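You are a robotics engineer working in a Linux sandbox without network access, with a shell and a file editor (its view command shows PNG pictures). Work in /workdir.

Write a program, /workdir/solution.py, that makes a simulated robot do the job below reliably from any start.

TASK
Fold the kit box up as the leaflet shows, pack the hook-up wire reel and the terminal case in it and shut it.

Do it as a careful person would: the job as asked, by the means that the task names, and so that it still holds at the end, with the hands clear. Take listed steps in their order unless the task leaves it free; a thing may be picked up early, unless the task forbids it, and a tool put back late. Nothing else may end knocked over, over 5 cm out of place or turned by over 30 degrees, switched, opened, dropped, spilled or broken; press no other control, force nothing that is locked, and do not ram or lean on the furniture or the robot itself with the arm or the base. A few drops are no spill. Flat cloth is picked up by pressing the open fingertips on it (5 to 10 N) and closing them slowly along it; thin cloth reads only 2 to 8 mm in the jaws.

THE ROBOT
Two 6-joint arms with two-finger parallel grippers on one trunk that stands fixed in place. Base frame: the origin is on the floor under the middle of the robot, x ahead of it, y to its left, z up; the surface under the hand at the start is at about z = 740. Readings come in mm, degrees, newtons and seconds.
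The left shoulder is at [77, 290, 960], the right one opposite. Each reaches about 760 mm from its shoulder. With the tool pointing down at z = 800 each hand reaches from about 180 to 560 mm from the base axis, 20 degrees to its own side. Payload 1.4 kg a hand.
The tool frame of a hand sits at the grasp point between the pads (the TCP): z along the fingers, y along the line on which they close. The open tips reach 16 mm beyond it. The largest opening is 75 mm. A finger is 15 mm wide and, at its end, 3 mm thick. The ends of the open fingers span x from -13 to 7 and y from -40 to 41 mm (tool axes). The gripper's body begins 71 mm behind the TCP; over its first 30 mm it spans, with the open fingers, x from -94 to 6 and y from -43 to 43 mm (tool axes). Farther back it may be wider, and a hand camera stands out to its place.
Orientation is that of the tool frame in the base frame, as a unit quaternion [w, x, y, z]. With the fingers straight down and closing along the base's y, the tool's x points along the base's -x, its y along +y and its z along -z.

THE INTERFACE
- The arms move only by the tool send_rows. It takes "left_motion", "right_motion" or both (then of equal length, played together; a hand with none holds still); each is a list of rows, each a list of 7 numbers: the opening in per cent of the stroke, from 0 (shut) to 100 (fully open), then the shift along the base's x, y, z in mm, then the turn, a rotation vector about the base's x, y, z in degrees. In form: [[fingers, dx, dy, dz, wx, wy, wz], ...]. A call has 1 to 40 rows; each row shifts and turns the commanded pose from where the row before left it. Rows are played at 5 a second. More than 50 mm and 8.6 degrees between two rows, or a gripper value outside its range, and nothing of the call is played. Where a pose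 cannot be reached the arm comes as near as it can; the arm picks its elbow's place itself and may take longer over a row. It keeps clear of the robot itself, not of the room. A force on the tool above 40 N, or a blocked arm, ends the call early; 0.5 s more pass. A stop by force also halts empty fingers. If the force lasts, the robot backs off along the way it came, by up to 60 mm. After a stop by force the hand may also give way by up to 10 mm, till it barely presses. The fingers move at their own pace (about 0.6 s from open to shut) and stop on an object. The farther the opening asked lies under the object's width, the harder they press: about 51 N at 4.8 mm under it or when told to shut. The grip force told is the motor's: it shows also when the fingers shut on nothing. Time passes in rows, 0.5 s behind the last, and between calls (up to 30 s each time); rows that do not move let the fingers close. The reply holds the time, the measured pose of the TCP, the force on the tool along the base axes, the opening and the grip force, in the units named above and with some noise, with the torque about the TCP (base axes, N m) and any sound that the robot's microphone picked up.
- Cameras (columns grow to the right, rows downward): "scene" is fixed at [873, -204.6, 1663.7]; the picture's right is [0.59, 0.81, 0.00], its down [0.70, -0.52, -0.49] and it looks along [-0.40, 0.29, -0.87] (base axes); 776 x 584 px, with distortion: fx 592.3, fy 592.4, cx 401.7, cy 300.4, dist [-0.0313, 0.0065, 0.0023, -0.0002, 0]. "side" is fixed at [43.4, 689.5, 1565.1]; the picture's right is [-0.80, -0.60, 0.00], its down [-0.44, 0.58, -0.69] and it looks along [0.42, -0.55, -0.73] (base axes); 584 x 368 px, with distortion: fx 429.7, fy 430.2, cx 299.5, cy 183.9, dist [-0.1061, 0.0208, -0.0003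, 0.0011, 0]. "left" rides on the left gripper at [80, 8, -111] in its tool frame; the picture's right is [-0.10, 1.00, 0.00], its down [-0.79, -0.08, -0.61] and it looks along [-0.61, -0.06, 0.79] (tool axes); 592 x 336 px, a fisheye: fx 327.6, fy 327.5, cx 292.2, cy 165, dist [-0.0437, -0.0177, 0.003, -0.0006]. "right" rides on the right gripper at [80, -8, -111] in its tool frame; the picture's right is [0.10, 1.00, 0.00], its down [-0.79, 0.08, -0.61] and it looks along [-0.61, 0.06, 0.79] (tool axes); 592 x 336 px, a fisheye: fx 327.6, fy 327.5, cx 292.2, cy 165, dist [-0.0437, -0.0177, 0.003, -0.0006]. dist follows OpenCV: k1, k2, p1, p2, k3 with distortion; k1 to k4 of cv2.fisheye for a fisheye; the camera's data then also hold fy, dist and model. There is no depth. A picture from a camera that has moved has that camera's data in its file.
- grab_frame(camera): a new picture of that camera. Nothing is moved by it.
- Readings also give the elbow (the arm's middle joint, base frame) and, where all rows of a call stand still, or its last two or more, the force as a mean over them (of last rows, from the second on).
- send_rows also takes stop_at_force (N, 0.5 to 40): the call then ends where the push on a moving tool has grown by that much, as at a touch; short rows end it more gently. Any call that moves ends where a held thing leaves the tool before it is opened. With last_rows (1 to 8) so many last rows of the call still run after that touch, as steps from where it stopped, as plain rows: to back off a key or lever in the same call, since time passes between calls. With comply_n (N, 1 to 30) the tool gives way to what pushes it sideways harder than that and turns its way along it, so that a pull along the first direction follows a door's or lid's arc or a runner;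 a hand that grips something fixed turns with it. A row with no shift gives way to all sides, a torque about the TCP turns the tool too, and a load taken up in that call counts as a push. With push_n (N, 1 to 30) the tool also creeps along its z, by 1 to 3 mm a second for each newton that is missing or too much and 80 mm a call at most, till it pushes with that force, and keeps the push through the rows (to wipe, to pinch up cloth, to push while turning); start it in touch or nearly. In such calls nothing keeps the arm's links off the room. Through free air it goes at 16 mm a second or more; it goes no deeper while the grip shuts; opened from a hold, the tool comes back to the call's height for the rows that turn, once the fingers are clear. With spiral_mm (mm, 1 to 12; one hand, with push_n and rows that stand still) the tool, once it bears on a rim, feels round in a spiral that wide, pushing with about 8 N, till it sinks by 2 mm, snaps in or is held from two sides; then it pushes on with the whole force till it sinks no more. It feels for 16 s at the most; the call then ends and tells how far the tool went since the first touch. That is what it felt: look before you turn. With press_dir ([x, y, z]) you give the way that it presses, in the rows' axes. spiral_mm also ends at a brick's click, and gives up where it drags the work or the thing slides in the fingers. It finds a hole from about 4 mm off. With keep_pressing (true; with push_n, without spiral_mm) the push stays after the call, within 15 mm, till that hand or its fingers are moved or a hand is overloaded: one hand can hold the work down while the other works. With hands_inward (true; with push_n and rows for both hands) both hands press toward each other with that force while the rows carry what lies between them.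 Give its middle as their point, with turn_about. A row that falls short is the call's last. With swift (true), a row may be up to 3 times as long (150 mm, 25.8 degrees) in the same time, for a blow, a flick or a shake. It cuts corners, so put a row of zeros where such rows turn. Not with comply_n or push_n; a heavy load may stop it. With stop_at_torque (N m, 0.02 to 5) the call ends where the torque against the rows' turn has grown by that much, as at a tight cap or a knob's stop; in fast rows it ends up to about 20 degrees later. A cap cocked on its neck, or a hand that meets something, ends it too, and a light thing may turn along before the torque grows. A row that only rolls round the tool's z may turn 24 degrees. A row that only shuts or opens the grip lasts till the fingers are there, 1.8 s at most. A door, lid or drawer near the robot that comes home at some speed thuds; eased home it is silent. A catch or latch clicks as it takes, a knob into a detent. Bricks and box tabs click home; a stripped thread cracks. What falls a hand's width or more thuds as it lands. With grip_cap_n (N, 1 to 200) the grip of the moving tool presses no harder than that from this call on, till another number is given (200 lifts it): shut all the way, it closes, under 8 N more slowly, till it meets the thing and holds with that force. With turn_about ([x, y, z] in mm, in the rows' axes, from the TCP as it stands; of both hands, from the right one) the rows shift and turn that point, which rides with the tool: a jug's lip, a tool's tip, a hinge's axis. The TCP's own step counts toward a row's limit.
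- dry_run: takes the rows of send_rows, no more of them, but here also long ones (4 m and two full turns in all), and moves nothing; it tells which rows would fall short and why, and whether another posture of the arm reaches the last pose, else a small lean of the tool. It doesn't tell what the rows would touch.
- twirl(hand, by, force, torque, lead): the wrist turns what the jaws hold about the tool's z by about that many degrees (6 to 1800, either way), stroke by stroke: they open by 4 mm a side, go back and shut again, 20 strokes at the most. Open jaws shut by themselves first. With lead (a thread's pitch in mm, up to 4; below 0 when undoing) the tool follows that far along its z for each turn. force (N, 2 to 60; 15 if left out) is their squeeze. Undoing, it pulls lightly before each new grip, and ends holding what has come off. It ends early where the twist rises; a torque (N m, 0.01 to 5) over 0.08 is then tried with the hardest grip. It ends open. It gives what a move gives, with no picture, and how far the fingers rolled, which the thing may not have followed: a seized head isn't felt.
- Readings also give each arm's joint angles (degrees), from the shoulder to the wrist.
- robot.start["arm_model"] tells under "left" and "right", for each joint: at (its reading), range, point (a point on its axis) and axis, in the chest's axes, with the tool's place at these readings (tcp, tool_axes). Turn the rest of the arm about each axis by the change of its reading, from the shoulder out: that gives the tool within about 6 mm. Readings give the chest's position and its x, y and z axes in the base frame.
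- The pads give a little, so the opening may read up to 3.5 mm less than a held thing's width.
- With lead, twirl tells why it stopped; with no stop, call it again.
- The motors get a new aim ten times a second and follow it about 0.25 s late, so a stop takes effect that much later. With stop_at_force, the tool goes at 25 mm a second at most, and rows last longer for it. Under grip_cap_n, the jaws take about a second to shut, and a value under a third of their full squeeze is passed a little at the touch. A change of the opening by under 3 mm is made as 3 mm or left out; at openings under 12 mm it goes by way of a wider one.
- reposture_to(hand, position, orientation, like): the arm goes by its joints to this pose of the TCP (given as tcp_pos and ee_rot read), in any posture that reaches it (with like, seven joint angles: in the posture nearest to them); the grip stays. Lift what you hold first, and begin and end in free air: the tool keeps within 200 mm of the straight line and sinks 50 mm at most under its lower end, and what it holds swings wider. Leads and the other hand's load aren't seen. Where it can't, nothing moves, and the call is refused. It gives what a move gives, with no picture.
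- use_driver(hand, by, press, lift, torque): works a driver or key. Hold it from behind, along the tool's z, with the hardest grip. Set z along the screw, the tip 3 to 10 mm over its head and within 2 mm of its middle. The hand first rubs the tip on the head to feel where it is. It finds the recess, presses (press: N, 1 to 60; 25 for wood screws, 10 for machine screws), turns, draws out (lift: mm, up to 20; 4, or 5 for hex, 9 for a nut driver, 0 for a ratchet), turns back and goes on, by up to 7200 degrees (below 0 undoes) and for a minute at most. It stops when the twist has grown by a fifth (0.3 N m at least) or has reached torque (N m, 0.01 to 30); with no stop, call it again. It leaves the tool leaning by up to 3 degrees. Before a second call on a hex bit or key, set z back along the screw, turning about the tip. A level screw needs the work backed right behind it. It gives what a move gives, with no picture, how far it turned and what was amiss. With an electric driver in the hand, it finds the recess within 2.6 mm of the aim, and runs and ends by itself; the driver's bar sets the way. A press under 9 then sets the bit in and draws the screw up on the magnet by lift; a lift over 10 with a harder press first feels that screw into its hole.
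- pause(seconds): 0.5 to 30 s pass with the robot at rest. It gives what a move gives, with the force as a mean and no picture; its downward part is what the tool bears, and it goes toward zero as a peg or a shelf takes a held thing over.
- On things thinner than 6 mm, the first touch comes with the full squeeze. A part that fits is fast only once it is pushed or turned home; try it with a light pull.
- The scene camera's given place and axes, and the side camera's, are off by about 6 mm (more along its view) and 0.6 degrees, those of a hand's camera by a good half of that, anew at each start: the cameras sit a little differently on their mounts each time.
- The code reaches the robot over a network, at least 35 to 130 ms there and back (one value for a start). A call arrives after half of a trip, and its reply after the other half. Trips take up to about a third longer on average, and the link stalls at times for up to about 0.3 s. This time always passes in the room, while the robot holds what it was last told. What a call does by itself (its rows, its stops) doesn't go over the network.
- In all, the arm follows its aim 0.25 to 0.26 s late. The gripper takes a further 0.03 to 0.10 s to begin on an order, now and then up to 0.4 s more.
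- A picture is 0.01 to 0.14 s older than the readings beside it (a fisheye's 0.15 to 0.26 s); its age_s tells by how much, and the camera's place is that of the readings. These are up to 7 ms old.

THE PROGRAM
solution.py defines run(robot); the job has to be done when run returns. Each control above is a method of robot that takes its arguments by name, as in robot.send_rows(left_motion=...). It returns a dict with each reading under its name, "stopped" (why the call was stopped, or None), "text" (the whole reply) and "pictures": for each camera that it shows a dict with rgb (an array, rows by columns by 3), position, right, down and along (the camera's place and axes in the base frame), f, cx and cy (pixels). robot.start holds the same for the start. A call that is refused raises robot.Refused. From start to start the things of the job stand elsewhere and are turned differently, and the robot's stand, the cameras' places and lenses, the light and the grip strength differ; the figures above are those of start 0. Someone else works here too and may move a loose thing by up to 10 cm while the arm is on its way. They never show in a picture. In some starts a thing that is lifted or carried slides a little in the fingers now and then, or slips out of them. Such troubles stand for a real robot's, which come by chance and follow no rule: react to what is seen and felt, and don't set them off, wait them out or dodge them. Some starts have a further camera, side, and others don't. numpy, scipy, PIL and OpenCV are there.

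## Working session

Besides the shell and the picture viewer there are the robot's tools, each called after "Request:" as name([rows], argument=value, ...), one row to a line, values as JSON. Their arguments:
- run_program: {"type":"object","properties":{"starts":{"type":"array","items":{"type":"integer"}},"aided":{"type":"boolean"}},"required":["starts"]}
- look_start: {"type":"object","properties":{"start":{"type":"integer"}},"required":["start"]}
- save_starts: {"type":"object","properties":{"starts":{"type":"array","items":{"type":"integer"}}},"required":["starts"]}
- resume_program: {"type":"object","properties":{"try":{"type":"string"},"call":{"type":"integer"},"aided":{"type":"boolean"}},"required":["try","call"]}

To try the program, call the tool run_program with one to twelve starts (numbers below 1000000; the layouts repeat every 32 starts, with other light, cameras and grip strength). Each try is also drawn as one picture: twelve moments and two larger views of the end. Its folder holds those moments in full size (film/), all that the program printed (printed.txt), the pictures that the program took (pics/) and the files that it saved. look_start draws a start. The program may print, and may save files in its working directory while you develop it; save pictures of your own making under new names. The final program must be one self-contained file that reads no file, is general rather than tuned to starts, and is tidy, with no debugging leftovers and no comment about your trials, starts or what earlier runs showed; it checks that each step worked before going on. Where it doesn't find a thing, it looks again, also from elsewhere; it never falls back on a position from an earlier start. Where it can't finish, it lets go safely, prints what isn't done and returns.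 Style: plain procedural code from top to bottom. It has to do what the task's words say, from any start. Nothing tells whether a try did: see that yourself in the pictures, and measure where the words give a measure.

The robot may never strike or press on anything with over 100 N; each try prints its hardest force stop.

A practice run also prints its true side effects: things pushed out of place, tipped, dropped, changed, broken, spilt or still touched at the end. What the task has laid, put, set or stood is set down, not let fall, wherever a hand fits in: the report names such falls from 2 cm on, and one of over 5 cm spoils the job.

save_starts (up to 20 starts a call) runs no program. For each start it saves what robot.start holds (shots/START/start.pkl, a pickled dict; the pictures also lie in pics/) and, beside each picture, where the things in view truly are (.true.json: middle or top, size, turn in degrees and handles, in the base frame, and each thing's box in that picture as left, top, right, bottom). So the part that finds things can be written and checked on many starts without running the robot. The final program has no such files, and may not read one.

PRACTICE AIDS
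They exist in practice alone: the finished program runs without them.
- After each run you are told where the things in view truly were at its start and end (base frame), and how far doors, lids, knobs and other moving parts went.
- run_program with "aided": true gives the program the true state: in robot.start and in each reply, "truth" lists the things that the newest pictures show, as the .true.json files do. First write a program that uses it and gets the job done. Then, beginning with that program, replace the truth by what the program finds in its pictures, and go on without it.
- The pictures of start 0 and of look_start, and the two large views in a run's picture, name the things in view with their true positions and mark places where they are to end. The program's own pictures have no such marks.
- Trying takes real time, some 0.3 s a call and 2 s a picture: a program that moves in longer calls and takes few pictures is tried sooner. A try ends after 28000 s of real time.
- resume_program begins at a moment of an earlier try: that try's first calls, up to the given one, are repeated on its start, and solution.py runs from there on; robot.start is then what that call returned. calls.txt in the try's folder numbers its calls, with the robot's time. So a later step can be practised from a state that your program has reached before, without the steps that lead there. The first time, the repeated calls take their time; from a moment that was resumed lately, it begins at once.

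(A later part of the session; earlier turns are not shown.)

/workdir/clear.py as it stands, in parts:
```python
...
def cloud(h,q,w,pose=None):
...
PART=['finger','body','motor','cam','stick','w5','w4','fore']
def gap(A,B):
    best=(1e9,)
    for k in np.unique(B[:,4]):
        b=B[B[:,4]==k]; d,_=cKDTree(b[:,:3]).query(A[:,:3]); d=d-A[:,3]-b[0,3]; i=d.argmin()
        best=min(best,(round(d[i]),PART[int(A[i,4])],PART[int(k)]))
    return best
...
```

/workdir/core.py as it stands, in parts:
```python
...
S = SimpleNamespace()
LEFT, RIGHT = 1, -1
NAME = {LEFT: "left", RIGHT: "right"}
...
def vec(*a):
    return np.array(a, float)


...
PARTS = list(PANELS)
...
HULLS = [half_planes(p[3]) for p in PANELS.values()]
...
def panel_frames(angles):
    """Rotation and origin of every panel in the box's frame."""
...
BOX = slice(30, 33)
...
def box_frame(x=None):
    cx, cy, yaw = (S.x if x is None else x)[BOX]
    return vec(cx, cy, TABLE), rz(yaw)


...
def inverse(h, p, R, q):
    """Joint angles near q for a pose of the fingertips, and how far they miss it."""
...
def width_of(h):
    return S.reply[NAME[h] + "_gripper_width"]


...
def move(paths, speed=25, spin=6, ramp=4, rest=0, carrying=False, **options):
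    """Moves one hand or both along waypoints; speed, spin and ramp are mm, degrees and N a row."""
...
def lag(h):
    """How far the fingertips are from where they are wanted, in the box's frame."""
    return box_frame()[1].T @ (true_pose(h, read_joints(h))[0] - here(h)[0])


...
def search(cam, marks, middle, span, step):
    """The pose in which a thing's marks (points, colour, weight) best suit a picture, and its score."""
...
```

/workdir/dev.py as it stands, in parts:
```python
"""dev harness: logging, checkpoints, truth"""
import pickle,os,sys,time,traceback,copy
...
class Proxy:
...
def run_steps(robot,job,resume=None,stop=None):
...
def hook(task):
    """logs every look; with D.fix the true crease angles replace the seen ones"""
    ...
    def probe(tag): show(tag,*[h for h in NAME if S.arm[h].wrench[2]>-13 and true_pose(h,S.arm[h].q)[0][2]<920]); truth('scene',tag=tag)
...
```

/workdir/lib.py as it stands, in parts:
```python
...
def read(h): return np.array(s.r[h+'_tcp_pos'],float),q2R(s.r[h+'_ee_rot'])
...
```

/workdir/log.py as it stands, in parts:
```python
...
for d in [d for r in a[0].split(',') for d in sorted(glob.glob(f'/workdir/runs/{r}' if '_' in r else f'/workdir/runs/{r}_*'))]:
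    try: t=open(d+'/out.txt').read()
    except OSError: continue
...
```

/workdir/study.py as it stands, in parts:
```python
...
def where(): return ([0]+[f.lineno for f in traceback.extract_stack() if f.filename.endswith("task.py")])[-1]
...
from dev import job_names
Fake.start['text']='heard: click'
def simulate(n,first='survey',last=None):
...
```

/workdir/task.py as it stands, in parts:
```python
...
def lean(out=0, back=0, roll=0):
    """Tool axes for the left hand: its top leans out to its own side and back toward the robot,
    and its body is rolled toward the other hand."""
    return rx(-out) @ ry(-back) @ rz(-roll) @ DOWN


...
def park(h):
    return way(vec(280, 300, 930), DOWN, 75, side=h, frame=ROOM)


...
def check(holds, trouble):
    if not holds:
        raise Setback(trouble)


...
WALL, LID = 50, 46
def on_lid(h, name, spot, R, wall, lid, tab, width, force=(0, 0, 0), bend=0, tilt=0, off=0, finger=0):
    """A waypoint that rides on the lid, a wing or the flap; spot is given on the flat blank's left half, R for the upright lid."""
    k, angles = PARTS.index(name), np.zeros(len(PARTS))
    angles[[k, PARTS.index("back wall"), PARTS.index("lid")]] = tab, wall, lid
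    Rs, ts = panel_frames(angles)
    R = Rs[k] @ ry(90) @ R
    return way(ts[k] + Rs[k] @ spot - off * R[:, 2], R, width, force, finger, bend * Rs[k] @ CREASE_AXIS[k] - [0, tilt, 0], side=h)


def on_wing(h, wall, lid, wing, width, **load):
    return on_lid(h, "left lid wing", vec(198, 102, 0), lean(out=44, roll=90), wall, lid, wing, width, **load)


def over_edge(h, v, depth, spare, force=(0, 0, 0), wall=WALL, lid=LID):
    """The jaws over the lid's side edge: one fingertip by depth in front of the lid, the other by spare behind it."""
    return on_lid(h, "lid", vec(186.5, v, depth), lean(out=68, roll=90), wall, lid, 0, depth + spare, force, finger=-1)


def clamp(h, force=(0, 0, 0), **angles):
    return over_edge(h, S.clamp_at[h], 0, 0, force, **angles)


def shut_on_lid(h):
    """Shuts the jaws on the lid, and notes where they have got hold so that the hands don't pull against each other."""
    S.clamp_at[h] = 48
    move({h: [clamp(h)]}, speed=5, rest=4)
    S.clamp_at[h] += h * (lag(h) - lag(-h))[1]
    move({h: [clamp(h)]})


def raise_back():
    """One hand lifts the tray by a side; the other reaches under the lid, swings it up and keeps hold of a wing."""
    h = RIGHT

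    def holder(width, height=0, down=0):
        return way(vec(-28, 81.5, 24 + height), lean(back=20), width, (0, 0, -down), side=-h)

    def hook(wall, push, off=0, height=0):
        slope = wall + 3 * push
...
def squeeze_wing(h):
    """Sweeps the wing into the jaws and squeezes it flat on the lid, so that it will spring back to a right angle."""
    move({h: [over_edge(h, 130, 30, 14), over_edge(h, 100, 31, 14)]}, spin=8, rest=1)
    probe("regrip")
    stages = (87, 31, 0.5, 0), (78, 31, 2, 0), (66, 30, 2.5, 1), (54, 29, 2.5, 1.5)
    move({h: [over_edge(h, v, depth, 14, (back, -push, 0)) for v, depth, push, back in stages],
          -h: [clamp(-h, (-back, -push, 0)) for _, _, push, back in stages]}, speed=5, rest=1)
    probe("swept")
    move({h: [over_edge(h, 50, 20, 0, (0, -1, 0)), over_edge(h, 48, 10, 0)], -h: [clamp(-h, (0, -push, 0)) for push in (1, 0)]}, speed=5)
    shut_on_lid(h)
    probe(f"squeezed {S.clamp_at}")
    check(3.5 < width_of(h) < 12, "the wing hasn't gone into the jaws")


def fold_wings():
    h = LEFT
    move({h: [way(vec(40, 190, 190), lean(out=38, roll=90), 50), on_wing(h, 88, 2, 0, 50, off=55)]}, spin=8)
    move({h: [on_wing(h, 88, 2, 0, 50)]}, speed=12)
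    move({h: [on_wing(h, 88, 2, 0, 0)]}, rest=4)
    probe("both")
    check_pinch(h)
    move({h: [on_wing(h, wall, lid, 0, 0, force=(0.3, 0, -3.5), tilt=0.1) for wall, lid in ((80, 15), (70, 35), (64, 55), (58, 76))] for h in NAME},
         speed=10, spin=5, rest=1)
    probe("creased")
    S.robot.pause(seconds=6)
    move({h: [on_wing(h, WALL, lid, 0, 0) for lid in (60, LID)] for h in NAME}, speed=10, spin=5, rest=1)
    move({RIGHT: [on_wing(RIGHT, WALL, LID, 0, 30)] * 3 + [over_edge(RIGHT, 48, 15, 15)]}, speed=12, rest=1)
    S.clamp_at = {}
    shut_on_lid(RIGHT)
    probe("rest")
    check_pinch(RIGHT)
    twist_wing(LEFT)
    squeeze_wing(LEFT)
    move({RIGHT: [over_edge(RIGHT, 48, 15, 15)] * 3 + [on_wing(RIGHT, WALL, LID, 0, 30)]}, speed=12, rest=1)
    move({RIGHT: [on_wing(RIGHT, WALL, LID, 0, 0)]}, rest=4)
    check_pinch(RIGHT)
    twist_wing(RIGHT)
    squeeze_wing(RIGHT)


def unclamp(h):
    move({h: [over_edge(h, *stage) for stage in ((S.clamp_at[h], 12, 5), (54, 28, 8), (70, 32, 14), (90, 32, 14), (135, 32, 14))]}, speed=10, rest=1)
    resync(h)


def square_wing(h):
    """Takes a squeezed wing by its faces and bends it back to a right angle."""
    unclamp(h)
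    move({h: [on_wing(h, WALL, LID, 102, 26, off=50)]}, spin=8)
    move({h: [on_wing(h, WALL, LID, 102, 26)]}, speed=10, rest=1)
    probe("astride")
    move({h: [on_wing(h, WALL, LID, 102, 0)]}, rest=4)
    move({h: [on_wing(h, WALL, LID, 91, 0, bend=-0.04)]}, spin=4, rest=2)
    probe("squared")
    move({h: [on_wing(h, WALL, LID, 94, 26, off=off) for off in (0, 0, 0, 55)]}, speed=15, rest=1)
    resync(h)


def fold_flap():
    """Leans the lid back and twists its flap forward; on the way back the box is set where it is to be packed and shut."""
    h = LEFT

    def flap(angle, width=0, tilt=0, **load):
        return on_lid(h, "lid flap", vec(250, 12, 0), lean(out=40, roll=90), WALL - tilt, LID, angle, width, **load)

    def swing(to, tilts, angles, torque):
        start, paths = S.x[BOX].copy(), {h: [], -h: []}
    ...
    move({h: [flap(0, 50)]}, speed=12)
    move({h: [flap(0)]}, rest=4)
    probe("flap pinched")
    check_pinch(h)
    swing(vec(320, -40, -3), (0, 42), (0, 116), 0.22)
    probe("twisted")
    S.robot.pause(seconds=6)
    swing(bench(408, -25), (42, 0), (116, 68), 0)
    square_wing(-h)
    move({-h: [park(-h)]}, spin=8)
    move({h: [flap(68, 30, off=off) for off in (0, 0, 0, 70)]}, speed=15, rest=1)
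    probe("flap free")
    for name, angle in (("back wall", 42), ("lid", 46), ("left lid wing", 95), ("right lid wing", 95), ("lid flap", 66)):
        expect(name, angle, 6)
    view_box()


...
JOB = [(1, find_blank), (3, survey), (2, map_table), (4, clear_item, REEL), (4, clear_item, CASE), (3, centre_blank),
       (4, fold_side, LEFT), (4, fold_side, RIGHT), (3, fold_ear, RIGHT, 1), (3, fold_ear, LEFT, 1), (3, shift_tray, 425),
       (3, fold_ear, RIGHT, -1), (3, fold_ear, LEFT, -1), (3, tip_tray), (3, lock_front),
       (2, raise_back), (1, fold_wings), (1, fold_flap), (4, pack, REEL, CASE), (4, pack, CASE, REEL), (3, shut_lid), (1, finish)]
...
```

```bash
cd /workdir; cat clear.py | head -40; cat > t3.py <<'E'
import study
from study import *
from task import *
G=simulate(0,last='fold_wings'); S.x[BOX]=408,-15,0
import copy
q0={h:S.arm[h].q.copy() for h in NAME}
def conf(h,w):
    q,miss=inverse(h,w[0],w[1],q0[h]); return q,miss
def boxgap(h,q,w,wing):
    a=np.full(len(PARTS),90.); a[0]=0
    for k,v in {'back wall':WALL,'lid':LID,'left lid wing':wing,'right lid wing':wing,'lid flap':68}.items(): a[PARTS.index(k)]=v
    Rs,ts=panel_frames(a); o,B=box_frame(); T=clear.cloud(h,q,w); T=T[T[:,4]>0]; X=(T[:,:3]-o)@B; best=(999,)
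    for k,H in enumerate(HULLS):
        if PARTS[k]=='right lid wing': continue
        L=(X-ts[k])@Rs[k]; d=np.hypot(np.maximum((L[:,:2]@H[:,:2].T-H[:,2]).max(1),0),L[:,2])-T[:,3]-1.5
        best=min(best,(round(d.min()),clear.PART[int(T[d.argmin(),4])],PARTS[k]))
    return best
for fo,fv in((40,12),):
  qL,_=conf(LEFT,on_lid(LEFT,"lid flap",vec(250,fv,0),lean(out=fo,roll=90),WALL,LID,68,0)); CL=clear.cloud(LEFT,qL,0)
  for out in (20,44,60,75,90):
   for u in (198,175):
    o=[]
    for ang,off,w in((102,40,26),(102,0,26),(91,0,0)):
        q,miss=conf(RIGHT,on_lid(RIGHT,"left lid wing",vec(u,102,0),lean(out=out,roll=90),WALL,LID,ang,w,off=off))
        c=clear.cloud(RIGHT,q,w); m=np.minimum(q-S.arm[RIGHT].range[:,0],S.arm[RIGHT].range[:,1]-q).min()
        d=np.hypot(np.maximum(c[:,0]-150,0),np.maximum(c[:,2]-850,0))-c[:,3]
        o.append((clear.gap(CL,c),round(miss),round(m),round(d.min()),boxgap(RIGHT,q,w,ang)))
    print(fo,out,u,*o)
E
python3 t3.py
```

```text
from core import *
from scipy.spatial import cKDTree
def grid(x,y,z,s=8):
    g=[np.linspace(a,b,max(2,int((b-a)/s)+1)) for a,b in (x,y,z)]; P=np.stack(np.meshgrid(*g),-1).reshape(-1,3)
    on=np.any([np.isclose(P[:,i],a)|np.isclose(P[:,i],b) for i,(a,b) in enumerate((x,y,z))],0); return P[on]
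def finger(w):
    P=[]
    for d in np.arange(0,88,4.):
        lo=max(-94,-5.5-0.76*d-0.25*max(0,d-20)); th=3+0.28*d
        for x in np.linspace(lo,6,max(2,int((6-lo)/6))):
            t=3+(th-3)*min(1,(x-lo)/25)
            for sg in (1,-1): P+=[(x,sg*w/2,16-d),(x,sg*min(w/2+t,max(43,w/2+12)),16-d)]
    return np.array(P)
BODY=grid((-94,6),(-43,43),(-101,-71))
def cloud(h,q,w,pose=None):
    t,R,P,A=joint_frames(h,q)
    L=[(finger(w),0,0),(BODY,0,1),(np.array([(-44,0,z) for z in (-115,-130,-150)]),33,2),(np.array([(80,8*h,-111)])+np.outer([0,8],[.61,0,-.79]),20,3),(np.linspace((0,0,-140),(80,8*h,-125),10),6,4)]
    out=[np.c_[X@R.T+t,np.full(len(X),r),np.full(len(X),k)] for X,r,k in L]
    for a,b,r,k in ((P[5],P[4],36,5),(P[4],P[3],38,6),(P[3],P[2],36,7)):
        X=np.linspace(a,b,8 if k<7 else 20); out.append(np.c_[X,np.full(len(X),r),np.full(len(X),k)])
    for i,k in ((3,6),(4,5)):
        X=P[i]+np.outer([-15,15],A[i]); out.append(np.c_[X,np.full(2,36),np.full(2,k)])
    return np.vstack(out)
PART=['finger','body','motor','cam','stick','w5','w4','fore']
def gap(A,B):
    best=(1e9,)
    for k in np.unique(B[:,4]):
        b=B[B[:,4]==k]; d,_=cKDTree(b[:,:3]).query(A[:,:3]); d=d-A[:,3]-b[0,3]; i=d.argmin()
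        best=min(best,(round(d[i]),PART[int(A[i,4])],PART[int(k)]))
    return best
if __name__=='__main__':
    import pickle,re,collections
    G=collections.defaultdict(list)
    for run,n in (('014',37),('015',15)):
        out,S.arm=pickle.load(open(f'runs/{run}_start0/dry.pkl','rb'))
        for P,t in out:
            if 'other arm' not in t: continue
            k=int(re.search(r'row (\d+)',t).group(1)); C={}
            for h in NAME:
                (a,b,e),w=P[h]; C[h]=cloud(h,inverse(h,b[0]+(e[0]-b[0])*(k-2.4)/n,b[1],S.arm[h].q)[0],w)
40 20 198 ((42, 'body', 'cam'), 0, 42, 194, (67, 'body', 'lid flap')) ((32, 'body', 'cam'), 0, 49, 190, (27, 'body', 'lid flap')) ((41, 'finger', 'body'), 0, 52, 188, (30, 'body', 'lid flap'))
40 20 175 ((35, 'finger', 'body'), 0, 47, 183, (45, 'body', 'lid flap')) ((29, 'finger', 'body'), 0, 53, 183, (6, 'body', 'lid flap')) ((39, 'finger', 'body'), 0, 56, 181, (9, 'body', 'lid flap'))
40 44 198 ((4, 'body', 'body'), 0, 51, 128, (70, 'body', 'lid flap')) ((15, 'finger', 'body'), 0, 53, 150, (31, 'body', 'lid flap')) ((34, 'finger', 'body'), 0, 56, 148, (37, 'body', 'lid flap'))
40 44 175 ((7, 'body', 'body'), 0, 51, 123, (54, 'body', 'lid flap')) ((8, 'body', 'w5'), 0, 53, 150, (14, 'body', 'lid flap')) ((28, 'body', 'w4'), 0, 54, 148, (21, 'body', 'lid flap'))
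40 60 198 ((3, 'body', 'body'), 0, 37, 112, (54, 'cam', 'right side')) ((3, 'body', 'w5'), 0, 41, 148, (29, 'cam', 'front wall')) ((32, 'body', 'body'), 0, 41, 145, (24, 'cam', 'right side'))
40 60 175 ((3, 'body', 'body'), 0, 37, 114, (43, 'cam', 'front wall')) ((-8, 'body', 'w5'), 0, 41, 150, (7, 'cam', 'front wall')) ((25, 'body', 'w5'), 0, 41, 143, (3, 'cam', 'right side'))
40 75 198 ((2, 'body', 'body'), 0, 26, 91, (26, 'cam', 'front wall')) ((8, 'body', 'w5'), 0, 26, 102, (-10, 'cam', 'front wall')) ((28, 'body', 'body'), 0, 16, 92, (-11, 'cam', 'right side'))
40 75 175 ((3, 'body', 'body'), 0, 24, 72, (20, 'cam', 'front wall')) ((5, 'body', 'w5'), 0, 22, 87, (-18, 'cam', 'front wall')) ((31, 'body', 'body'), 0, 11, 77, (-16, 'cam', 'front wall'))
40 90 198 ((2, 'body', 'body'), 0, -26, 12, (3, 'cam', 'front wall')) ((3, 'body', 'body'), 0, -19, 46, (-20, 'cam', 'inner wall')) ((27, 'body', 'body'), 0, -22, 40, (-21, 'cam', 'right side'))
40 90 175 ((3, 'body', 'body'), 0, -29, 13, (1, 'cam', 'base')) ((8, 'body', 'body'), 0, -22, 46, (-20, 'cam', 'base')) ((28, 'body', 'body'), 0, -25, 38, (-21, 'cam', 'right side'))
```

```bash
cd /workdir; python3 - <<'E'
s=open('t3.py').read()
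s=s.replace("T=T[T[:,4]>0]; X","X").replace("best=(999,)\n","best={0:(999,),1:(999,)}\n")
s=s.replace("        best=min(best,(round(d.min()),clear.PART[int(T[d.argmin(),4])],PARTS[k]))\n    return best","        for f in (0,1):\n            dd=np.where((T[:,4]>0)==f,d,999); best[f]=min(best[f],(round(dd.min()),clear.PART[int(T[dd.argmin(),4])][:3],PARTS[k][-6:]))\n    return best[0][::2],best[1]")
s=s[:s.index('for fo,fv')]+'''
for fo,fv in((55,30),):
  qL,_=conf(LEFT,on_lid(LEFT,"lid flap",vec(250,12,0),lean(out=40,roll=90),WALL,LID,68,0)); CL=clear.cloud(LEFT,qL,0)
  for out in (20,32,44,56):
   for u,v in ((205,107),(190,107),(172,107)):
    o=[]
    for ang,off,w in((102,15,18),(102,0,18),(91,0,0)):
        q,miss=conf(RIGHT,on_lid(RIGHT,"left lid wing",vec(u,v,0),lean(out=out,roll=90),WALL,LID,ang,w,off=off))
        c=clear.cloud(RIGHT,q,w)
        o.append((clear.gap(CL,c)[0],*boxgap(RIGHT,q,w,ang)))
    print(out,u,*o)
'''
open('t3.py','w').write(s)
E
python3 t3.py
```

```text
20 205 (37, (-1, 'd flap'), (50, 'bod', 'd flap')) (33, (-1, 'd flap'), (35, 'bod', 'd flap')) (42, (-1, 'd flap'), (38, 'bod', 'd flap'))
20 190 (31, (-1, 'd flap'), (36, 'bod', 'd flap')) (29, (-1, 'd flap'), (21, 'bod', 'd flap')) (39, (-1, 'd flap'), (24, 'bod', 'd flap'))
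20 172 (27, (-1, 'd flap'), (19, 'bod', 'd flap')) (27, (-1, 'd flap'), (4, 'bod', 'd flap')) (38, (-1, 'd flap'), (7, 'bod', 'd flap'))
32 205 (24, (0, 'd flap'), (51, 'bod', 'd flap')) (24, (-1, 'd flap'), (36, 'bod', 'd flap')) (37, (2, 'd flap'), (41, 'bod', 'd flap'))
32 190 (21, (-1, 'd flap'), (38, 'bod', 'd flap')) (21, (-1, 'd flap'), (23, 'bod', 'd flap')) (36, (-1, 'd flap'), (28, 'bod', 'd flap'))
32 172 (16, (-1, 'd flap'), (23, 'bod', 'd flap')) (19, (-1, 'd flap'), (8, 'bod', 'd flap')) (36, (0, 'd flap'), (13, 'bod', 'd flap'))
44 205 (13, (0, 'd flap'), (54, 'bod', 'd flap')) (13, (-1, 'd flap'), (39, 'bod', 'd flap')) (32, (4, 'd flap'), (46, 'bod', 'd flap'))
44 190 (11, (-1, 'd flap'), (43, 'bod', 'd flap')) (12, (-1, 'd flap'), (29, 'bod', 'd flap')) (32, (3, 'd flap'), (35, 'bod', 'd flap'))
44 172 (4, (-1, 'd flap'), (30, 'bod', 'd flap')) (4, (0, 'd flap'), (16, 'bod', 'd flap')) (25, (1, 'd flap'), (22, 'bod', 'd flap'))
56 205 (5, (7, 'd flap'), (59, 'bod', 'd flap')) (5, (0, 'd flap'), (44, 'bod', 'd flap')) (29, (9, 'd flap'), (42, 'cam', 't side'))
56 190 (7, (10, 'd flap'), (45, 'cam', 'll top')) (0, (0, 'd flap'), (33, 'cam', 'll top')) (29, (10, 'd flap'), (27, 'cam', 't side'))
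56 172 (-3, (13, 'd flap'), (29, 'cam', 'll top')) (-10, (3, 'd flap'), (16, 'cam', 'll top')) (22, (11, 'd flap'), (10, 'cam', 't side'))
```

```bash
cd /workdir; python3 - <<'E'
s=open('task.py').read()
def cut(a,b,new):
    global s
    i=s.index(a); j=s.index(b,i); s=s[:i]+new+s[j:]
def rep(a,b):
    global s
    assert s.count(a)==1,(a,s.count(a)); s=s.replace(a,b)
cut('def square_wing(h):','def fold_flap():','')
rep('''    square_wing(h)
''','''    unclamp(h)
''')
rep('''    square_wing(-h)
    move({-h: [park(-h)]}, spin=8)
    move({h: [flap(68, 30, off=off) for off in (0, 0, 0, 70)]}, speed=15, rest=1)
    probe("flap free")
''','''    move({h: [flap(68, 30, off=off) for off in (0, 0, 0, 70)]}, speed=15, rest=1)
    move({h: [flap(20, 30, off=110)]}, spin=8)
    probe("flap free")
    unclamp(-h)
''')
cut('def clamp(h,','def raise_back():','''def clamp(h, force=(0, 0, 0), **angles):
    return over_edge(h, *S.clamp[h], force, **angles)


def shut_on_lid(h, depth=0, spare=0):
    """Shuts the jaws on the lid, and notes where they have got hold so that the hands don't pull against each other."""
    S.clamp[h] = [48, depth, spare]
    move({h: [clamp(h)]}, speed=5, rest=4)
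    S.clamp[h][0] += h * (lag(h) - lag(-h))[1]
    move({h: [clamp(h)]})


''')
rep('''    move({h: [over_edge(h, 50, 20, 0, (0, -1, 0)), over_edge(h, 48, 10, 0)], -h: [clamp(-h, (0, -push, 0)) for push in (1, 0)]}, speed=5)
    shut_on_lid(h)
    probe(f"squeezed {S.clamp_at}")
    check(3.5 < width_of(h) < 12, "the wing hasn't gone into the jaws")
''','''    move({h: [over_edge(h, 50, 20, 1.5, (0, -1, 0)), over_edge(h, 48, 16, 1.5)], -h: [clamp(-h, (0, -push, 0)) for push in (1, 0)]}, speed=5)
    shut_on_lid(h, 12, 1.5)
    probe(f"squeezed {S.clamp} {S.reply[NAME[h] + '_gripper_force']}")
    check(width_of(h) < 17 and S.reply[NAME[h] + "_gripper_force"] > 1, "the wing hasn't gone into the jaws")
''')
rep("squeezes it flat on the lid, so","squeezes it toward the lid, so far")
rep("so far that it will","so far that it will")
rep("    S.clamp_at = {}\n","    S.clamp = {}\n")
rep("((S.clamp_at[h], 12, 5), (54, 28, 8)","((S.clamp[h][0], 18, 5), (54, 28, 8)")
open('task.py','w').write(s)
E
grep -n "clamp_at" task.py; python3 study.py "[0]"; cat > solution.py <<'E'
import sys; sys.path.insert(0,'/workdir')
from dev import *
import task
hook(task)
def run(robot):
    run_steps(robot,task.JOB)
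E
cat > sm.py <<'E'
"""sm.py RUN: summary of a batch"""
import sys,glob,re
for d in sorted(glob.glob(f'/workdir/runs/{sys.argv[1]}*')):
    try: t=open(d+'/out.txt').read()
    except OSError: continue
    print('#',d[14:],re.findall('checkpoint (.*)',t)[-1:])
    L=t.split('\n'); ck=''
    for i,l in enumerate(L):
        if 'checkpoint' in l: ck=l.split()[2]
        if re.search('SETBACK|FAILED|!!|withdraw',l) and 'heard: click' not in l: print('  after',ck,l[:230])
    print('  end',re.sub(r'\.0\b','',L[-2].strip())[:250])
E
```

```text
0 -15.0 -15.0 [] shut_lid:gap22
```

Request:
run_program(starts=[0,5,27,16], aided=true)

```text
start 0: the program ran to its end; ended at 604 s after 324 calls; force stops 0; side effects: none; picture: runs/061_start0/film.png
truly, at the start (base frame, mm): kit box middle [400.0, -46.0, 741.0], turned -103.0 degrees; hook-up wire reel middle [387.0, -248.0, 749.0], turned -128.0 degrees; kit box inside top [401.0, -46.0, 743.0], turned -103.0 degrees; terminal case middle [378.0, 189.0, 749.0], turned -97.0 degrees; kit box right front ear middle [287.0, -129.0, 741.0], turned to -0.0 degrees (shut 90.0, open 0.0); kit box left front ear middle [333.0, 77.0, 741.0], turned to -0.0 degrees (shut 90.0, open 0.0); kit box right side middle [377.0, -149.0, 741.0], turned to -0.0 degrees (shut 90.0, open 0.0); kit box front wall middle [311.0, -26.0, 741.0], turned to -0.0 degrees (shut 90.0, open 0.0); kit box wall top middle [284.0, -20.0, 741.0], turned to -0.0 degrees (shut 90.0, open 0.0); kit box inner wall middle [258.0, -14.0, 741.0], turned to 0.0 degrees (shut 90.0, open 0.0); kit box left side middle [423.0, 57.0, 741.0], turned to -0.0 degrees (shut 90.0, open 0.0); kit box right back ear middle [465.0, -169.0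, 741.0], turned to 0.0 degrees (shut 90.0, open 0.0); kit box back wall middle [488.0, -66.0, 741.0], turned to -0.0 degrees (shut 90.0, open 0.0); kit box left back ear middle [511.0, 37.0, 741.0], turned to 0.0 degrees (shut 90.0, open 0.0); kit box right lid wing middle [554.0, -178.0, 741.0], turned to 0.0 degrees (shut 90.0, open 0.0); kit box lid middle [572.0, -84.0, 741.0], turned to -0.0 degrees (shut 90.0, open 0.0)
truly, at the end (base frame, mm): kit box middle [320.0, 66.0, 741.0], turned -62.0 degrees; hook-up wire reel middle [291.0, -276.0, 749.0], turned -133.0 degrees; kit box inside top [322.0, 67.0, 743.0], turned -62.0 degrees; terminal case middle [287.0, 225.0, 749.0], turned -69.0 degrees; kit box left lid wing middle [363.0, 173.0, 840.0], turned to 98.7 degrees (shut 90.0, open 0.0); kit box lid flap middle [418.0, 118.0, 917.0], turned to -1.3 degrees (shut 90.0, open 0.0); kit box left side middle [282.0, 138.0, 766.0], turned to 91.0 degrees (shut 90.0, open 0.0); kit box left back ear middle [352.0, 144.0, 765.0], turned to 87.5 degrees (shut 90.0, open 0.0); kit box lid middle [413.0, 116.0, 836.0], turned to 43.0 degrees (shut 90.0, open 0.0); kit box left front ear middle [240.0, 82.0, 765.0], turned to 89.6 degrees (shut 90.0, open 0.0); kit box back wall middle [395.0, 106.0, 758.0], turned to 43.6 degrees (shut 90.0, open 0.0); kit box wall top middle [264.0, 36.0, 789.0], turned to 91.2 degrees (shut 90.0, open 0.0); kit box inner wall middle [268.0, 38.0, 766.0], turned to 87.9 degrees (shut 90.0, open 0.0); kit box front wall middle [261.0, 35.0, 766.0], turned to 89.4 degrees (shut 90.0, open 0.0); kit box right lid wing middle [436.0, 36.0, 840.0], turned to 78.3 degrees (shut 90.0, open 0.0); kit box right back ear middle [403.0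, 48.0, 766.0], turned to 86.3 degrees (shut 90.0, open 0.0)
truly, parts that move: kit box right front ear turns from 90 (shut) to 0 (open) degrees: -0 at the start, -19.7 to 148.5 on the way, 89.6 at the end; kit box left front ear turns from 90 (shut) to 0 (open) degrees: -0 at the start, -15.7 to 147.5 on the way, 89.6 at the end; kit box right side turns from 90 (shut) to 0 (open) degrees: -0 at the start, -0 to 143.2 on the way, 89.3 at the end; kit box front wall turns from 90 (shut) to 0 (open) degrees: -0 at the start, -0 to 91.3 on the way, 89.4 at the end; kit box wall top turns from 90 (shut) to 0 (open) degrees: -0 at the start, -0 to 96.7 on the way, 91.2 at the end; kit box inner wall turns from 90 (shut) to 0 (open) degrees: 0 at the start, 0 to 106.1 on the way, 87.9 at the end; kit box left side turns from 90 (shut) to 0 (open) degrees: -0 at the start, -0 to 141.9 on the way, 91 at the end; kit box right back ear turns from 90 (shut) to 0 (open) degrees: 0 at the start, -19.7 to 147.7 on the way, 86.3 at the end

start 5: the program ran to its end; ended at 592 s after 303 calls; force stops 0; side effects: none; picture: runs/061_start5/film.png
truly, at the start (base frame, mm): kit box middle [433.0, 45.0, 741.0], turned -103.0 degrees; hook-up wire reel middle [353.0, -128.0, 749.0], turned -95.0 degrees; kit box inside top [434.0, 45.0, 743.0], turned -103.0 degrees; terminal case middle [318.0, 271.0, 749.0], turned -81.0 degrees; kit box right front ear middle [319.0, -37.0, 741.0], turned to -0.0 degrees (shut 90.0, open 0.0); kit box right side middle [409.0, -58.0, 741.0], turned to -0.0 degrees (shut 90.0, open 0.0); kit box front wall middle [344.0, 65.0, 741.0], turned to -0.0 degrees (shut 90.0, open 0.0); kit box wall top middle [317.0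, 72.0, 741.0], turned to -0.0 degrees (shut 90.0, open 0.0); kit box right back ear middle [497.0, -78.0, 741.0], turned to 0.0 degrees (shut 90.0, open 0.0); kit box inner wall middle [291.0, 78.0, 741.0], turned to 0.0 degrees (shut 90.0, open 0.0); kit box left front ear middle [366.0, 169.0, 741.0], turned to -0.0 degrees (shut 90.0, open 0.0); kit box back wall middle [521.0, 25.0, 741.0], turned to -0.0 degrees (shut 90.0, open 0.0); kit box left side middle [456.0, 148.0, 741.0], turned to -0.0 degrees (shut 90.0, open 0.0); kit box right lid wing middle [586.0, -87.0, 741.0], turned to 0.0 degrees (shut 90.0, open 0.0); kit box lid middle [604.0, 6.0, 741.0], turned to -0.0 degrees (shut 90.0, open 0.0); kit box left back ear middle [544.0, 128.0, 741.0], turned to 0.0 degrees (shut 90.0, open 0.0)
truly, at the end (base frame, mm): kit box middle [342.0, 67.0, 741.0], turned -50.0 degrees; hook-up wire reel middle [298.0, -288.0, 749.0], turned -109.0 degrees; kit box inside top [344.0, 68.0, 743.0], turned -50.0 degrees; terminal case middle [318.0, 271.0, 749.0], turned -81.0 degrees; kit box left lid wing middle [360.0, 182.0, 840.0], turned to 94.9 degrees (shut 90.0, open 0.0); kit box lid flap middle [427.0, 140.0, 917.0], turned to -1.3 degrees (shut 90.0, open 0.0); kit box lid middle [423.0, 136.0, 836.0], turned to 42.3 degrees (shut 90.0, open 0.0); kit box left back ear middle [356.0, 150.0, 765.0], turned to 88.0 degrees (shut 90.0, open 0.0); kit box left side middle [290.0, 129.0, 766.0], turned to 91.4 degrees (shut 90.0, open 0.0); kit box back wall middle [406.0, 122.0, 758.0], turned to 43.9 degrees (shut 90.0, open 0.0); kit box left front ear middle [261.0, 65.0, 765.0], turned to 89.6 degrees (shut 90.0, open 0.0); kit box wall top middle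 [294.0, 26.0, 789.0], turned to 91.6 degrees (shut 90.0, open 0.0); kit box right lid wing middle [463.0, 63.0, 840.0], turned to 74.9 degrees (shut 90.0, open 0.0); kit box inner wall middle [297.0, 29.0, 766.0], turned to 87.5 degrees (shut 90.0, open 0.0); kit box right back ear middle [428.0, 68.0, 766.0], turned to 85.9 degrees (shut 90.0, open 0.0); kit box front wall middle [292.0, 24.0, 766.0], turned to 89.4 degrees (shut 90.0, open 0.0)
truly, parts that move: kit box right front ear turns from 90 (shut) to 0 (open) degrees: -0 at the start, -17.1 to 151.6 on the way, 89.6 at the end; kit box right side turns from 90 (shut) to 0 (open) degrees: -0 at the start, -0 to 142.3 on the way, 89.4 at the end; kit box front wall turns from 90 (shut) to 0 (open) degrees: -0 at the start, -0 to 91.2 on the way, 89.4 at the end; kit box wall top turns from 90 (shut) to 0 (open) degrees: -0 at the start, -0 to 98 on the way, 91.6 at the end; kit box right back ear turns from 90 (shut) to 0 (open) degrees: 0 at the start, -17 to 146.5 on the way, 85.9 at the end; kit box inner wall turns from 90 (shut) to 0 (open) degrees: 0 at the start, 0 to 108.6 on the way, 87.5 at the end; kit box left front ear turns from 90 (shut) to 0 (open) degrees: -0 at the start, -17.2 to 149.6 on the way, 89.6 at the end; kit box back wall turns from 90 (shut) to 0 (open) degrees: -0 at the start, -1 to 90.5 on the way, 43.9 at the end

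start 27: the program ran to its end; ended at 699 s after 414 calls; force stops 1, the hardest at 40 N; side effects: none; picture: runs/061_start27/film.png
truly, at the start (base frame, mm): kit box middle [397.0, -43.0, 741.0], turned -50.0 degrees; hook-up wire reel middle [379.0, -276.0, 749.0], turned -78.0 degrees; kit box inside top [398.0, -42.0, 743.0], turned -50.0 degrees; terminal case middle [382.0, 205.0, 749.0], turned -96.0 degrees; kit box left back ear middle [399.0, 95.0, 741.0], turned to 0.0 degrees (shut 90.0, open 0.0); kit box left side middle [330.0, 38.0, 741.0], turned to -0.0 degrees (shut 90.0, open 0.0); kit box left front ear middle [259.0, -21.0, 741.0], turned to -0.0 degrees (shut 90.0, open 0.0); kit box left lid wing middle [474.0, 144.0, 741.0], turned to 0.0 degrees (shut 90.0, open 0.0); kit box inner wall middle [285.0, -136.0, 741.0], turned to 0.0 degrees (shut 90.0, open 0.0); kit box wall top middle [306.0, -119.0, 741.0], turned to -0.0 degrees (shut 90.0, open 0.0); kit box front wall middle [327.0, -101.0, 741.0], turned to -0.0 degrees (shut 90.0, open 0.0); kit box right front ear middle [393.0, -183.0, 741.0], turned to -0.0 degrees (shut 90.0, open 0.0); kit box back wall middle [467.0, 15.0, 741.0], turned to -0.0 degrees (shut 90.0, open 0.0); kit box lid middle [533.0, 69.0, 741.0], turned to -0.0 degrees (shut 90.0, open 0.0); kit box right side middle [464.0, -125.0, 741.0], turned to -0.0 degrees (shut 90.0, open 0.0); kit box lid flap middle [595.0, 121.0, 741.0], turned to 0.0 degrees (shut 90.0, open 0.0)
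truly, at the end (base frame, mm): kit box middle [463.0, -16.0, 742.0], turned -91.0 degrees; hook-up wire reel middle [306.0, -274.0, 749.0], turned -78.0 degrees; kit box inside top [465.0, -16.0, 743.0], turned -91.0 degrees; terminal case middle [309.0, 232.0, 749.0], turned -69.0 degrees; kit box right front ear middle [398.0, -67.0, 766.0], turned to 89.6 degrees (shut 90.0, open 0.0); kit box right side middle [461.0, -98.0, 766.0], turned to 89.8 degrees (shut 90.0, open 0.0); kit box wall top middle [399.0, -15.0, 789.0], turned to 94.8 degrees (shut 90.0, open 0.0); kit box left front ear middle [401.0, 38.0, 766.0], turned to 89.6 degrees (shut 90.0, open 0.0); kit box left side middle [465.0, 65.0, 766.0], turned to 89.8 degrees (shut 90.0, open 0.0); kit box front wall middle [396.0, -15.0, 766.0], turned to 89.4 degrees (shut 90.0, open 0.0); kit box inner wall middle [403.0, -15.0, 765.0], turned to 84.3 degrees (shut 90.0, open 0.0); kit box right back ear middle [529.0, -73.0, 766.0], turned to 80.2 degrees (shut 90.0, open 0.0); kit box left back ear middle [530.0, 37.0, 766.0], turned to 84.5 degrees (shut 90.0, open 0.0); yellow patch lead middle [320.0, 658.0, 742.0]; yellow plug middle [427.0, 634.0, 746.0], turned -90.0 degrees; kit box back wall middle [554.0, -19.0, 742.0], turned to -0.0 degrees (shut 90.0, open 0.0)
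truly, parts that move: kit box left back ear turns from 90 (shut) to 0 (open) degrees: 0 at the start, -13.4 to 145.5 on the way, 84.5 at the end; kit box left side turns from 90 (shut) to 0 (open) degrees: -0 at the start, -0 to 141 on the way, 89.8 at the end; kit box left front ear turns from 90 (shut) to 0 (open) degrees: -0 at the start, -13.4 to 152.2 on the way, 89.6 at the end; kit box left lid wing turns from 90 (shut) to 0 (open) degrees: 0 at the start, 0 to 0.1 on the way, 0.1 at the end; kit box inner wall turns from 90 (shut) to 0 (open) degrees: 0 at the start, 0 to 107.6 on the way, 84.3 at the end; kit box wall top turns from 90 (shut) to 0 (open) degrees: -0 at the start, -0 to 97.2 on the way, 94.8 at the end; kit box front wall turns from 90 (shut) to 0 (open) degrees: -0 at the start, -0 to 92.3 on the way, 89.4 at the end; kit box right front ear turns from 90 (shut) to 0 (open) degrees: -0 at the start, -14.6 to 144 on the way, 89.6 at the end

start 16: the program ran to its end; ended at 649 s after 332 calls; force stops 0; side effects: none; picture: runs/061_start16/film.png
truly, at the start (base frame, mm): kit box middle [353.0, 162.0, 741.0], turned -99.0 degrees; hook-up wire reel middle [313.0, -76.0, 749.0], turned -58.0 degrees; kit box inside top [355.0, 162.0, 743.0], turned -99.0 degrees; terminal case middle [327.0, 367.0, 749.0], turned -81.0 degrees; kit box left front ear middle [277.0, 281.0, 741.0], turned to -0.0 degrees (shut 90.0, open 0.0); kit box left side middle [369.0, 267.0, 741.0], turned to -0.0 degrees (shut 90.0, open 0.0); kit box front wall middle [263.0, 176.0, 741.0], turned to -0.0 degrees (shut 90.0, open 0.0); kit box wall top middle [236.0, 180.0, 741.0], turned to -0.0 degrees (shut 90.0, open 0.0);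 kit box inner wall middle [209.0, 184.0, 741.0], turned to 0.0 degrees (shut 90.0, open 0.0); kit box left back ear middle [458.0, 253.0, 741.0], turned to 0.0 degrees (shut 90.0, open 0.0); kit box back wall middle [443.0, 149.0, 741.0], turned to -0.0 degrees (shut 90.0, open 0.0); kit box right front ear middle [246.0, 72.0, 741.0], turned to -0.0 degrees (shut 90.0, open 0.0); orange workshop t-shirt middle [559.0, -388.0, 776.0], its own corners (two of the hem, then the upper outer ends) [[564.0, -308.0, 742.0], [582.0, -384.0, 741.0], [461.0, -405.0, 741.0], [632.0, -328.0, 743.0]], the middle of its top edge [507.0, -479.0, 742.0], 17% lying open; kit box right side middle [337.0, 58.0, 741.0], turned to -0.0 degrees (shut 90.0, open 0.0); kit box left lid wing middle [544.0, 229.0, 741.0], turned to 0.0 degrees (shut 90.0, open 0.0); kit box right back ear middle [426.0, 44.0, 741.0], turned to 0.0 degrees (shut 90.0, open 0.0)
truly, at the end (base frame, mm): kit box middle [323.0, 91.0, 741.0], turned -59.0 degrees; hook-up wire reel middle [305.0, -256.0, 749.0], turned -85.0 degrees; kit box inside top [324.0, 92.0, 743.0], turned -59.0 degrees; terminal case middle [304.0, 393.0, 749.0], turned -29.0 degrees; kit box left lid wing middle [360.0, 201.0, 841.0], turned to 95.8 degrees (shut 90.0, open 0.0); kit box lid flap middle [420.0, 149.0, 917.0], turned to -1.3 degrees (shut 90.0, open 0.0); kit box left side middle [282.0, 161.0, 766.0], turned to 91.5 degrees (shut 90.0, open 0.0); kit box lid middle [414.0, 145.0, 836.0], turned to 41.6 degrees (shut 90.0, open 0.0); kit box left back ear middle [350.0, 170.0, 765.0], turned to 88.0 degrees (shut 90.0, open 0.0); kit box left front ear middle [242.0, 103.0, 765.0], turned to 89.6 degrees (shut 90.0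, open 0.0); kit box back wall middle [395.0, 134.0, 758.0], turned to 44.0 degrees (shut 90.0, open 0.0); kit box wall top middle [268.0, 59.0, 790.0], turned to 90.6 degrees (shut 90.0, open 0.0); kit box inner wall middle [272.0, 61.0, 766.0], turned to 88.6 degrees (shut 90.0, open 0.0); kit box front wall middle [265.0, 57.0, 766.0], turned to 89.4 degrees (shut 90.0, open 0.0); kit box right back ear middle [406.0, 77.0, 766.0], turned to 86.9 degrees (shut 90.0, open 0.0); kit box right lid wing middle [463.0, 64.0, 839.0], turned to -0.3 degrees (shut 90.0, open 0.0)
truly, parts that move: kit box left front ear turns from 90 (shut) to 0 (open) degrees: -0 at the start, -16.5 to 149.4 on the way, 89.6 at the end; kit box left side turns from 90 (shut) to 0 (open) degrees: -0 at the start, -0 to 142.1 on the way, 91.5 at the end; kit box front wall turns from 90 (shut) to 0 (open) degrees: -0 at the start, -0 to 91.6 on the way, 89.4 at the end; kit box wall top turns from 90 (shut) to 0 (open) degrees: -0 at the start, -0 to 97.5 on the way, 90.6 at the end; kit box inner wall turns from 90 (shut) to 0 (open) degrees: 0 at the start, 0 to 107.6 on the way, 88.6 at the end; kit box left back ear turns from 90 (shut) to 0 (open) degrees: 0 at the start, -16.5 to 148.1 on the way, 88 at the end; kit box back wall turns from 90 (shut) to 0 (open) degrees: -0 at the start, -1 to 85.4 on the way, 44 at the end; kit box right front ear turns from 90 (shut) to 0 (open) degrees: -0 at the start, -12.1 to 148.3 on the way, 89.6 at the end
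```

```bash
cd /workdir; python3 sm.py 061
```

```text
# 061_start0 ['raise_back call 277 t=507.5 cpu=36']
  after raise_back [299] !! ['stopped in row 2 (left hand): the held thing left the tool; the commanded pose is now the measured one']
  after raise_back [318] SETBACK the wing hasn't gone into the jaws ['fold_wings:701', 'squeeze_wing:675', 'check:37']
  after raise_back FAILED GiveUp('it went wrong too often') ['attempt:838']
  end T bw=43.6 fw=89.4 iw=87.9 lbe=87.5 lfe=89.6 llw=98.7 ls=91 l=43 lf=-1.3 rbe=86.3 rlw=78.3 wt=91.2 box=(320, 66, 741, 28, 0)
# 061_start16 ['raise_back call 303 t=586.0 cpu=38']
  after fold_sideR [170] SETBACK the right back ear doesn't stay in ['fold_ear:435', 'check:37']
  after lock_front [300] !! ['the left forearm leant on something, up to 5 N']
  after raise_back [328] SETBACK the wing hasn't gone into the jaws ['fold_wings:696', 'squeeze_wing:675', 'check:37']
  after raise_back FAILED GiveUp('it went wrong too often') ['attempt:838']
  end T bw=44 fw=89.4 iw=88.6 lbe=88 lfe=89.6 llw=95.8 ls=91.5 l=41.6 lf=-1.3 rbe=86.9 wt=90.6 box=(323, 91, 741, 31, 0)
# 061_start27 ['tip_tray call 279 t=496.1 cpu=36']
  after tip_tray [313] SETBACK stopped in row 10 (left hand): the force on the tool passed its limit at 40 N (the readings are from after the stop); the commanded pose is now the measured one ['lock_front:561', 'roll_front:540', 'move:344']
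  after tip_tray [362] SETBACK the tabs haven't clicked home ['lock_front:571', 'check:37']
  after tip_tray [410] SETBACK the tabs haven't clicked home ['lock_front:571', 'check:37']
  after tip_tray FAILED GiveUp('it went wrong too often') ['attempt:838']
  end T fw=89.4 iw=84.3 lbe=84.5 lfe=89.6 ls=89.8 rbe=80.2 rfe=89.6 rs=89.8 wt=94.8 box=(463, -16, 742, -1, 0)
# 061_start5 ['raise_back call 259 t=498.6 cpu=32']
  after lock_front [256] !! ['the left forearm leant on something, up to 7 N']
  after raise_back [299] SETBACK the wing hasn't gone into the jaws ['fold_wings:701', 'squeeze_wing:675', 'check:37']
  after raise_back FAILED GiveUp('it went wrong too often') ['attempt:838']
  end T bw=43.9 fw=89.4 iw=87.5 lbe=88 lfe=89.6 llw=94.9 ls=91.4 l=42.3 lf=-1.3 rbe=85.9 rlw=74.9 wt=91.6 box=(342, 67, 741, 40, 0)
```

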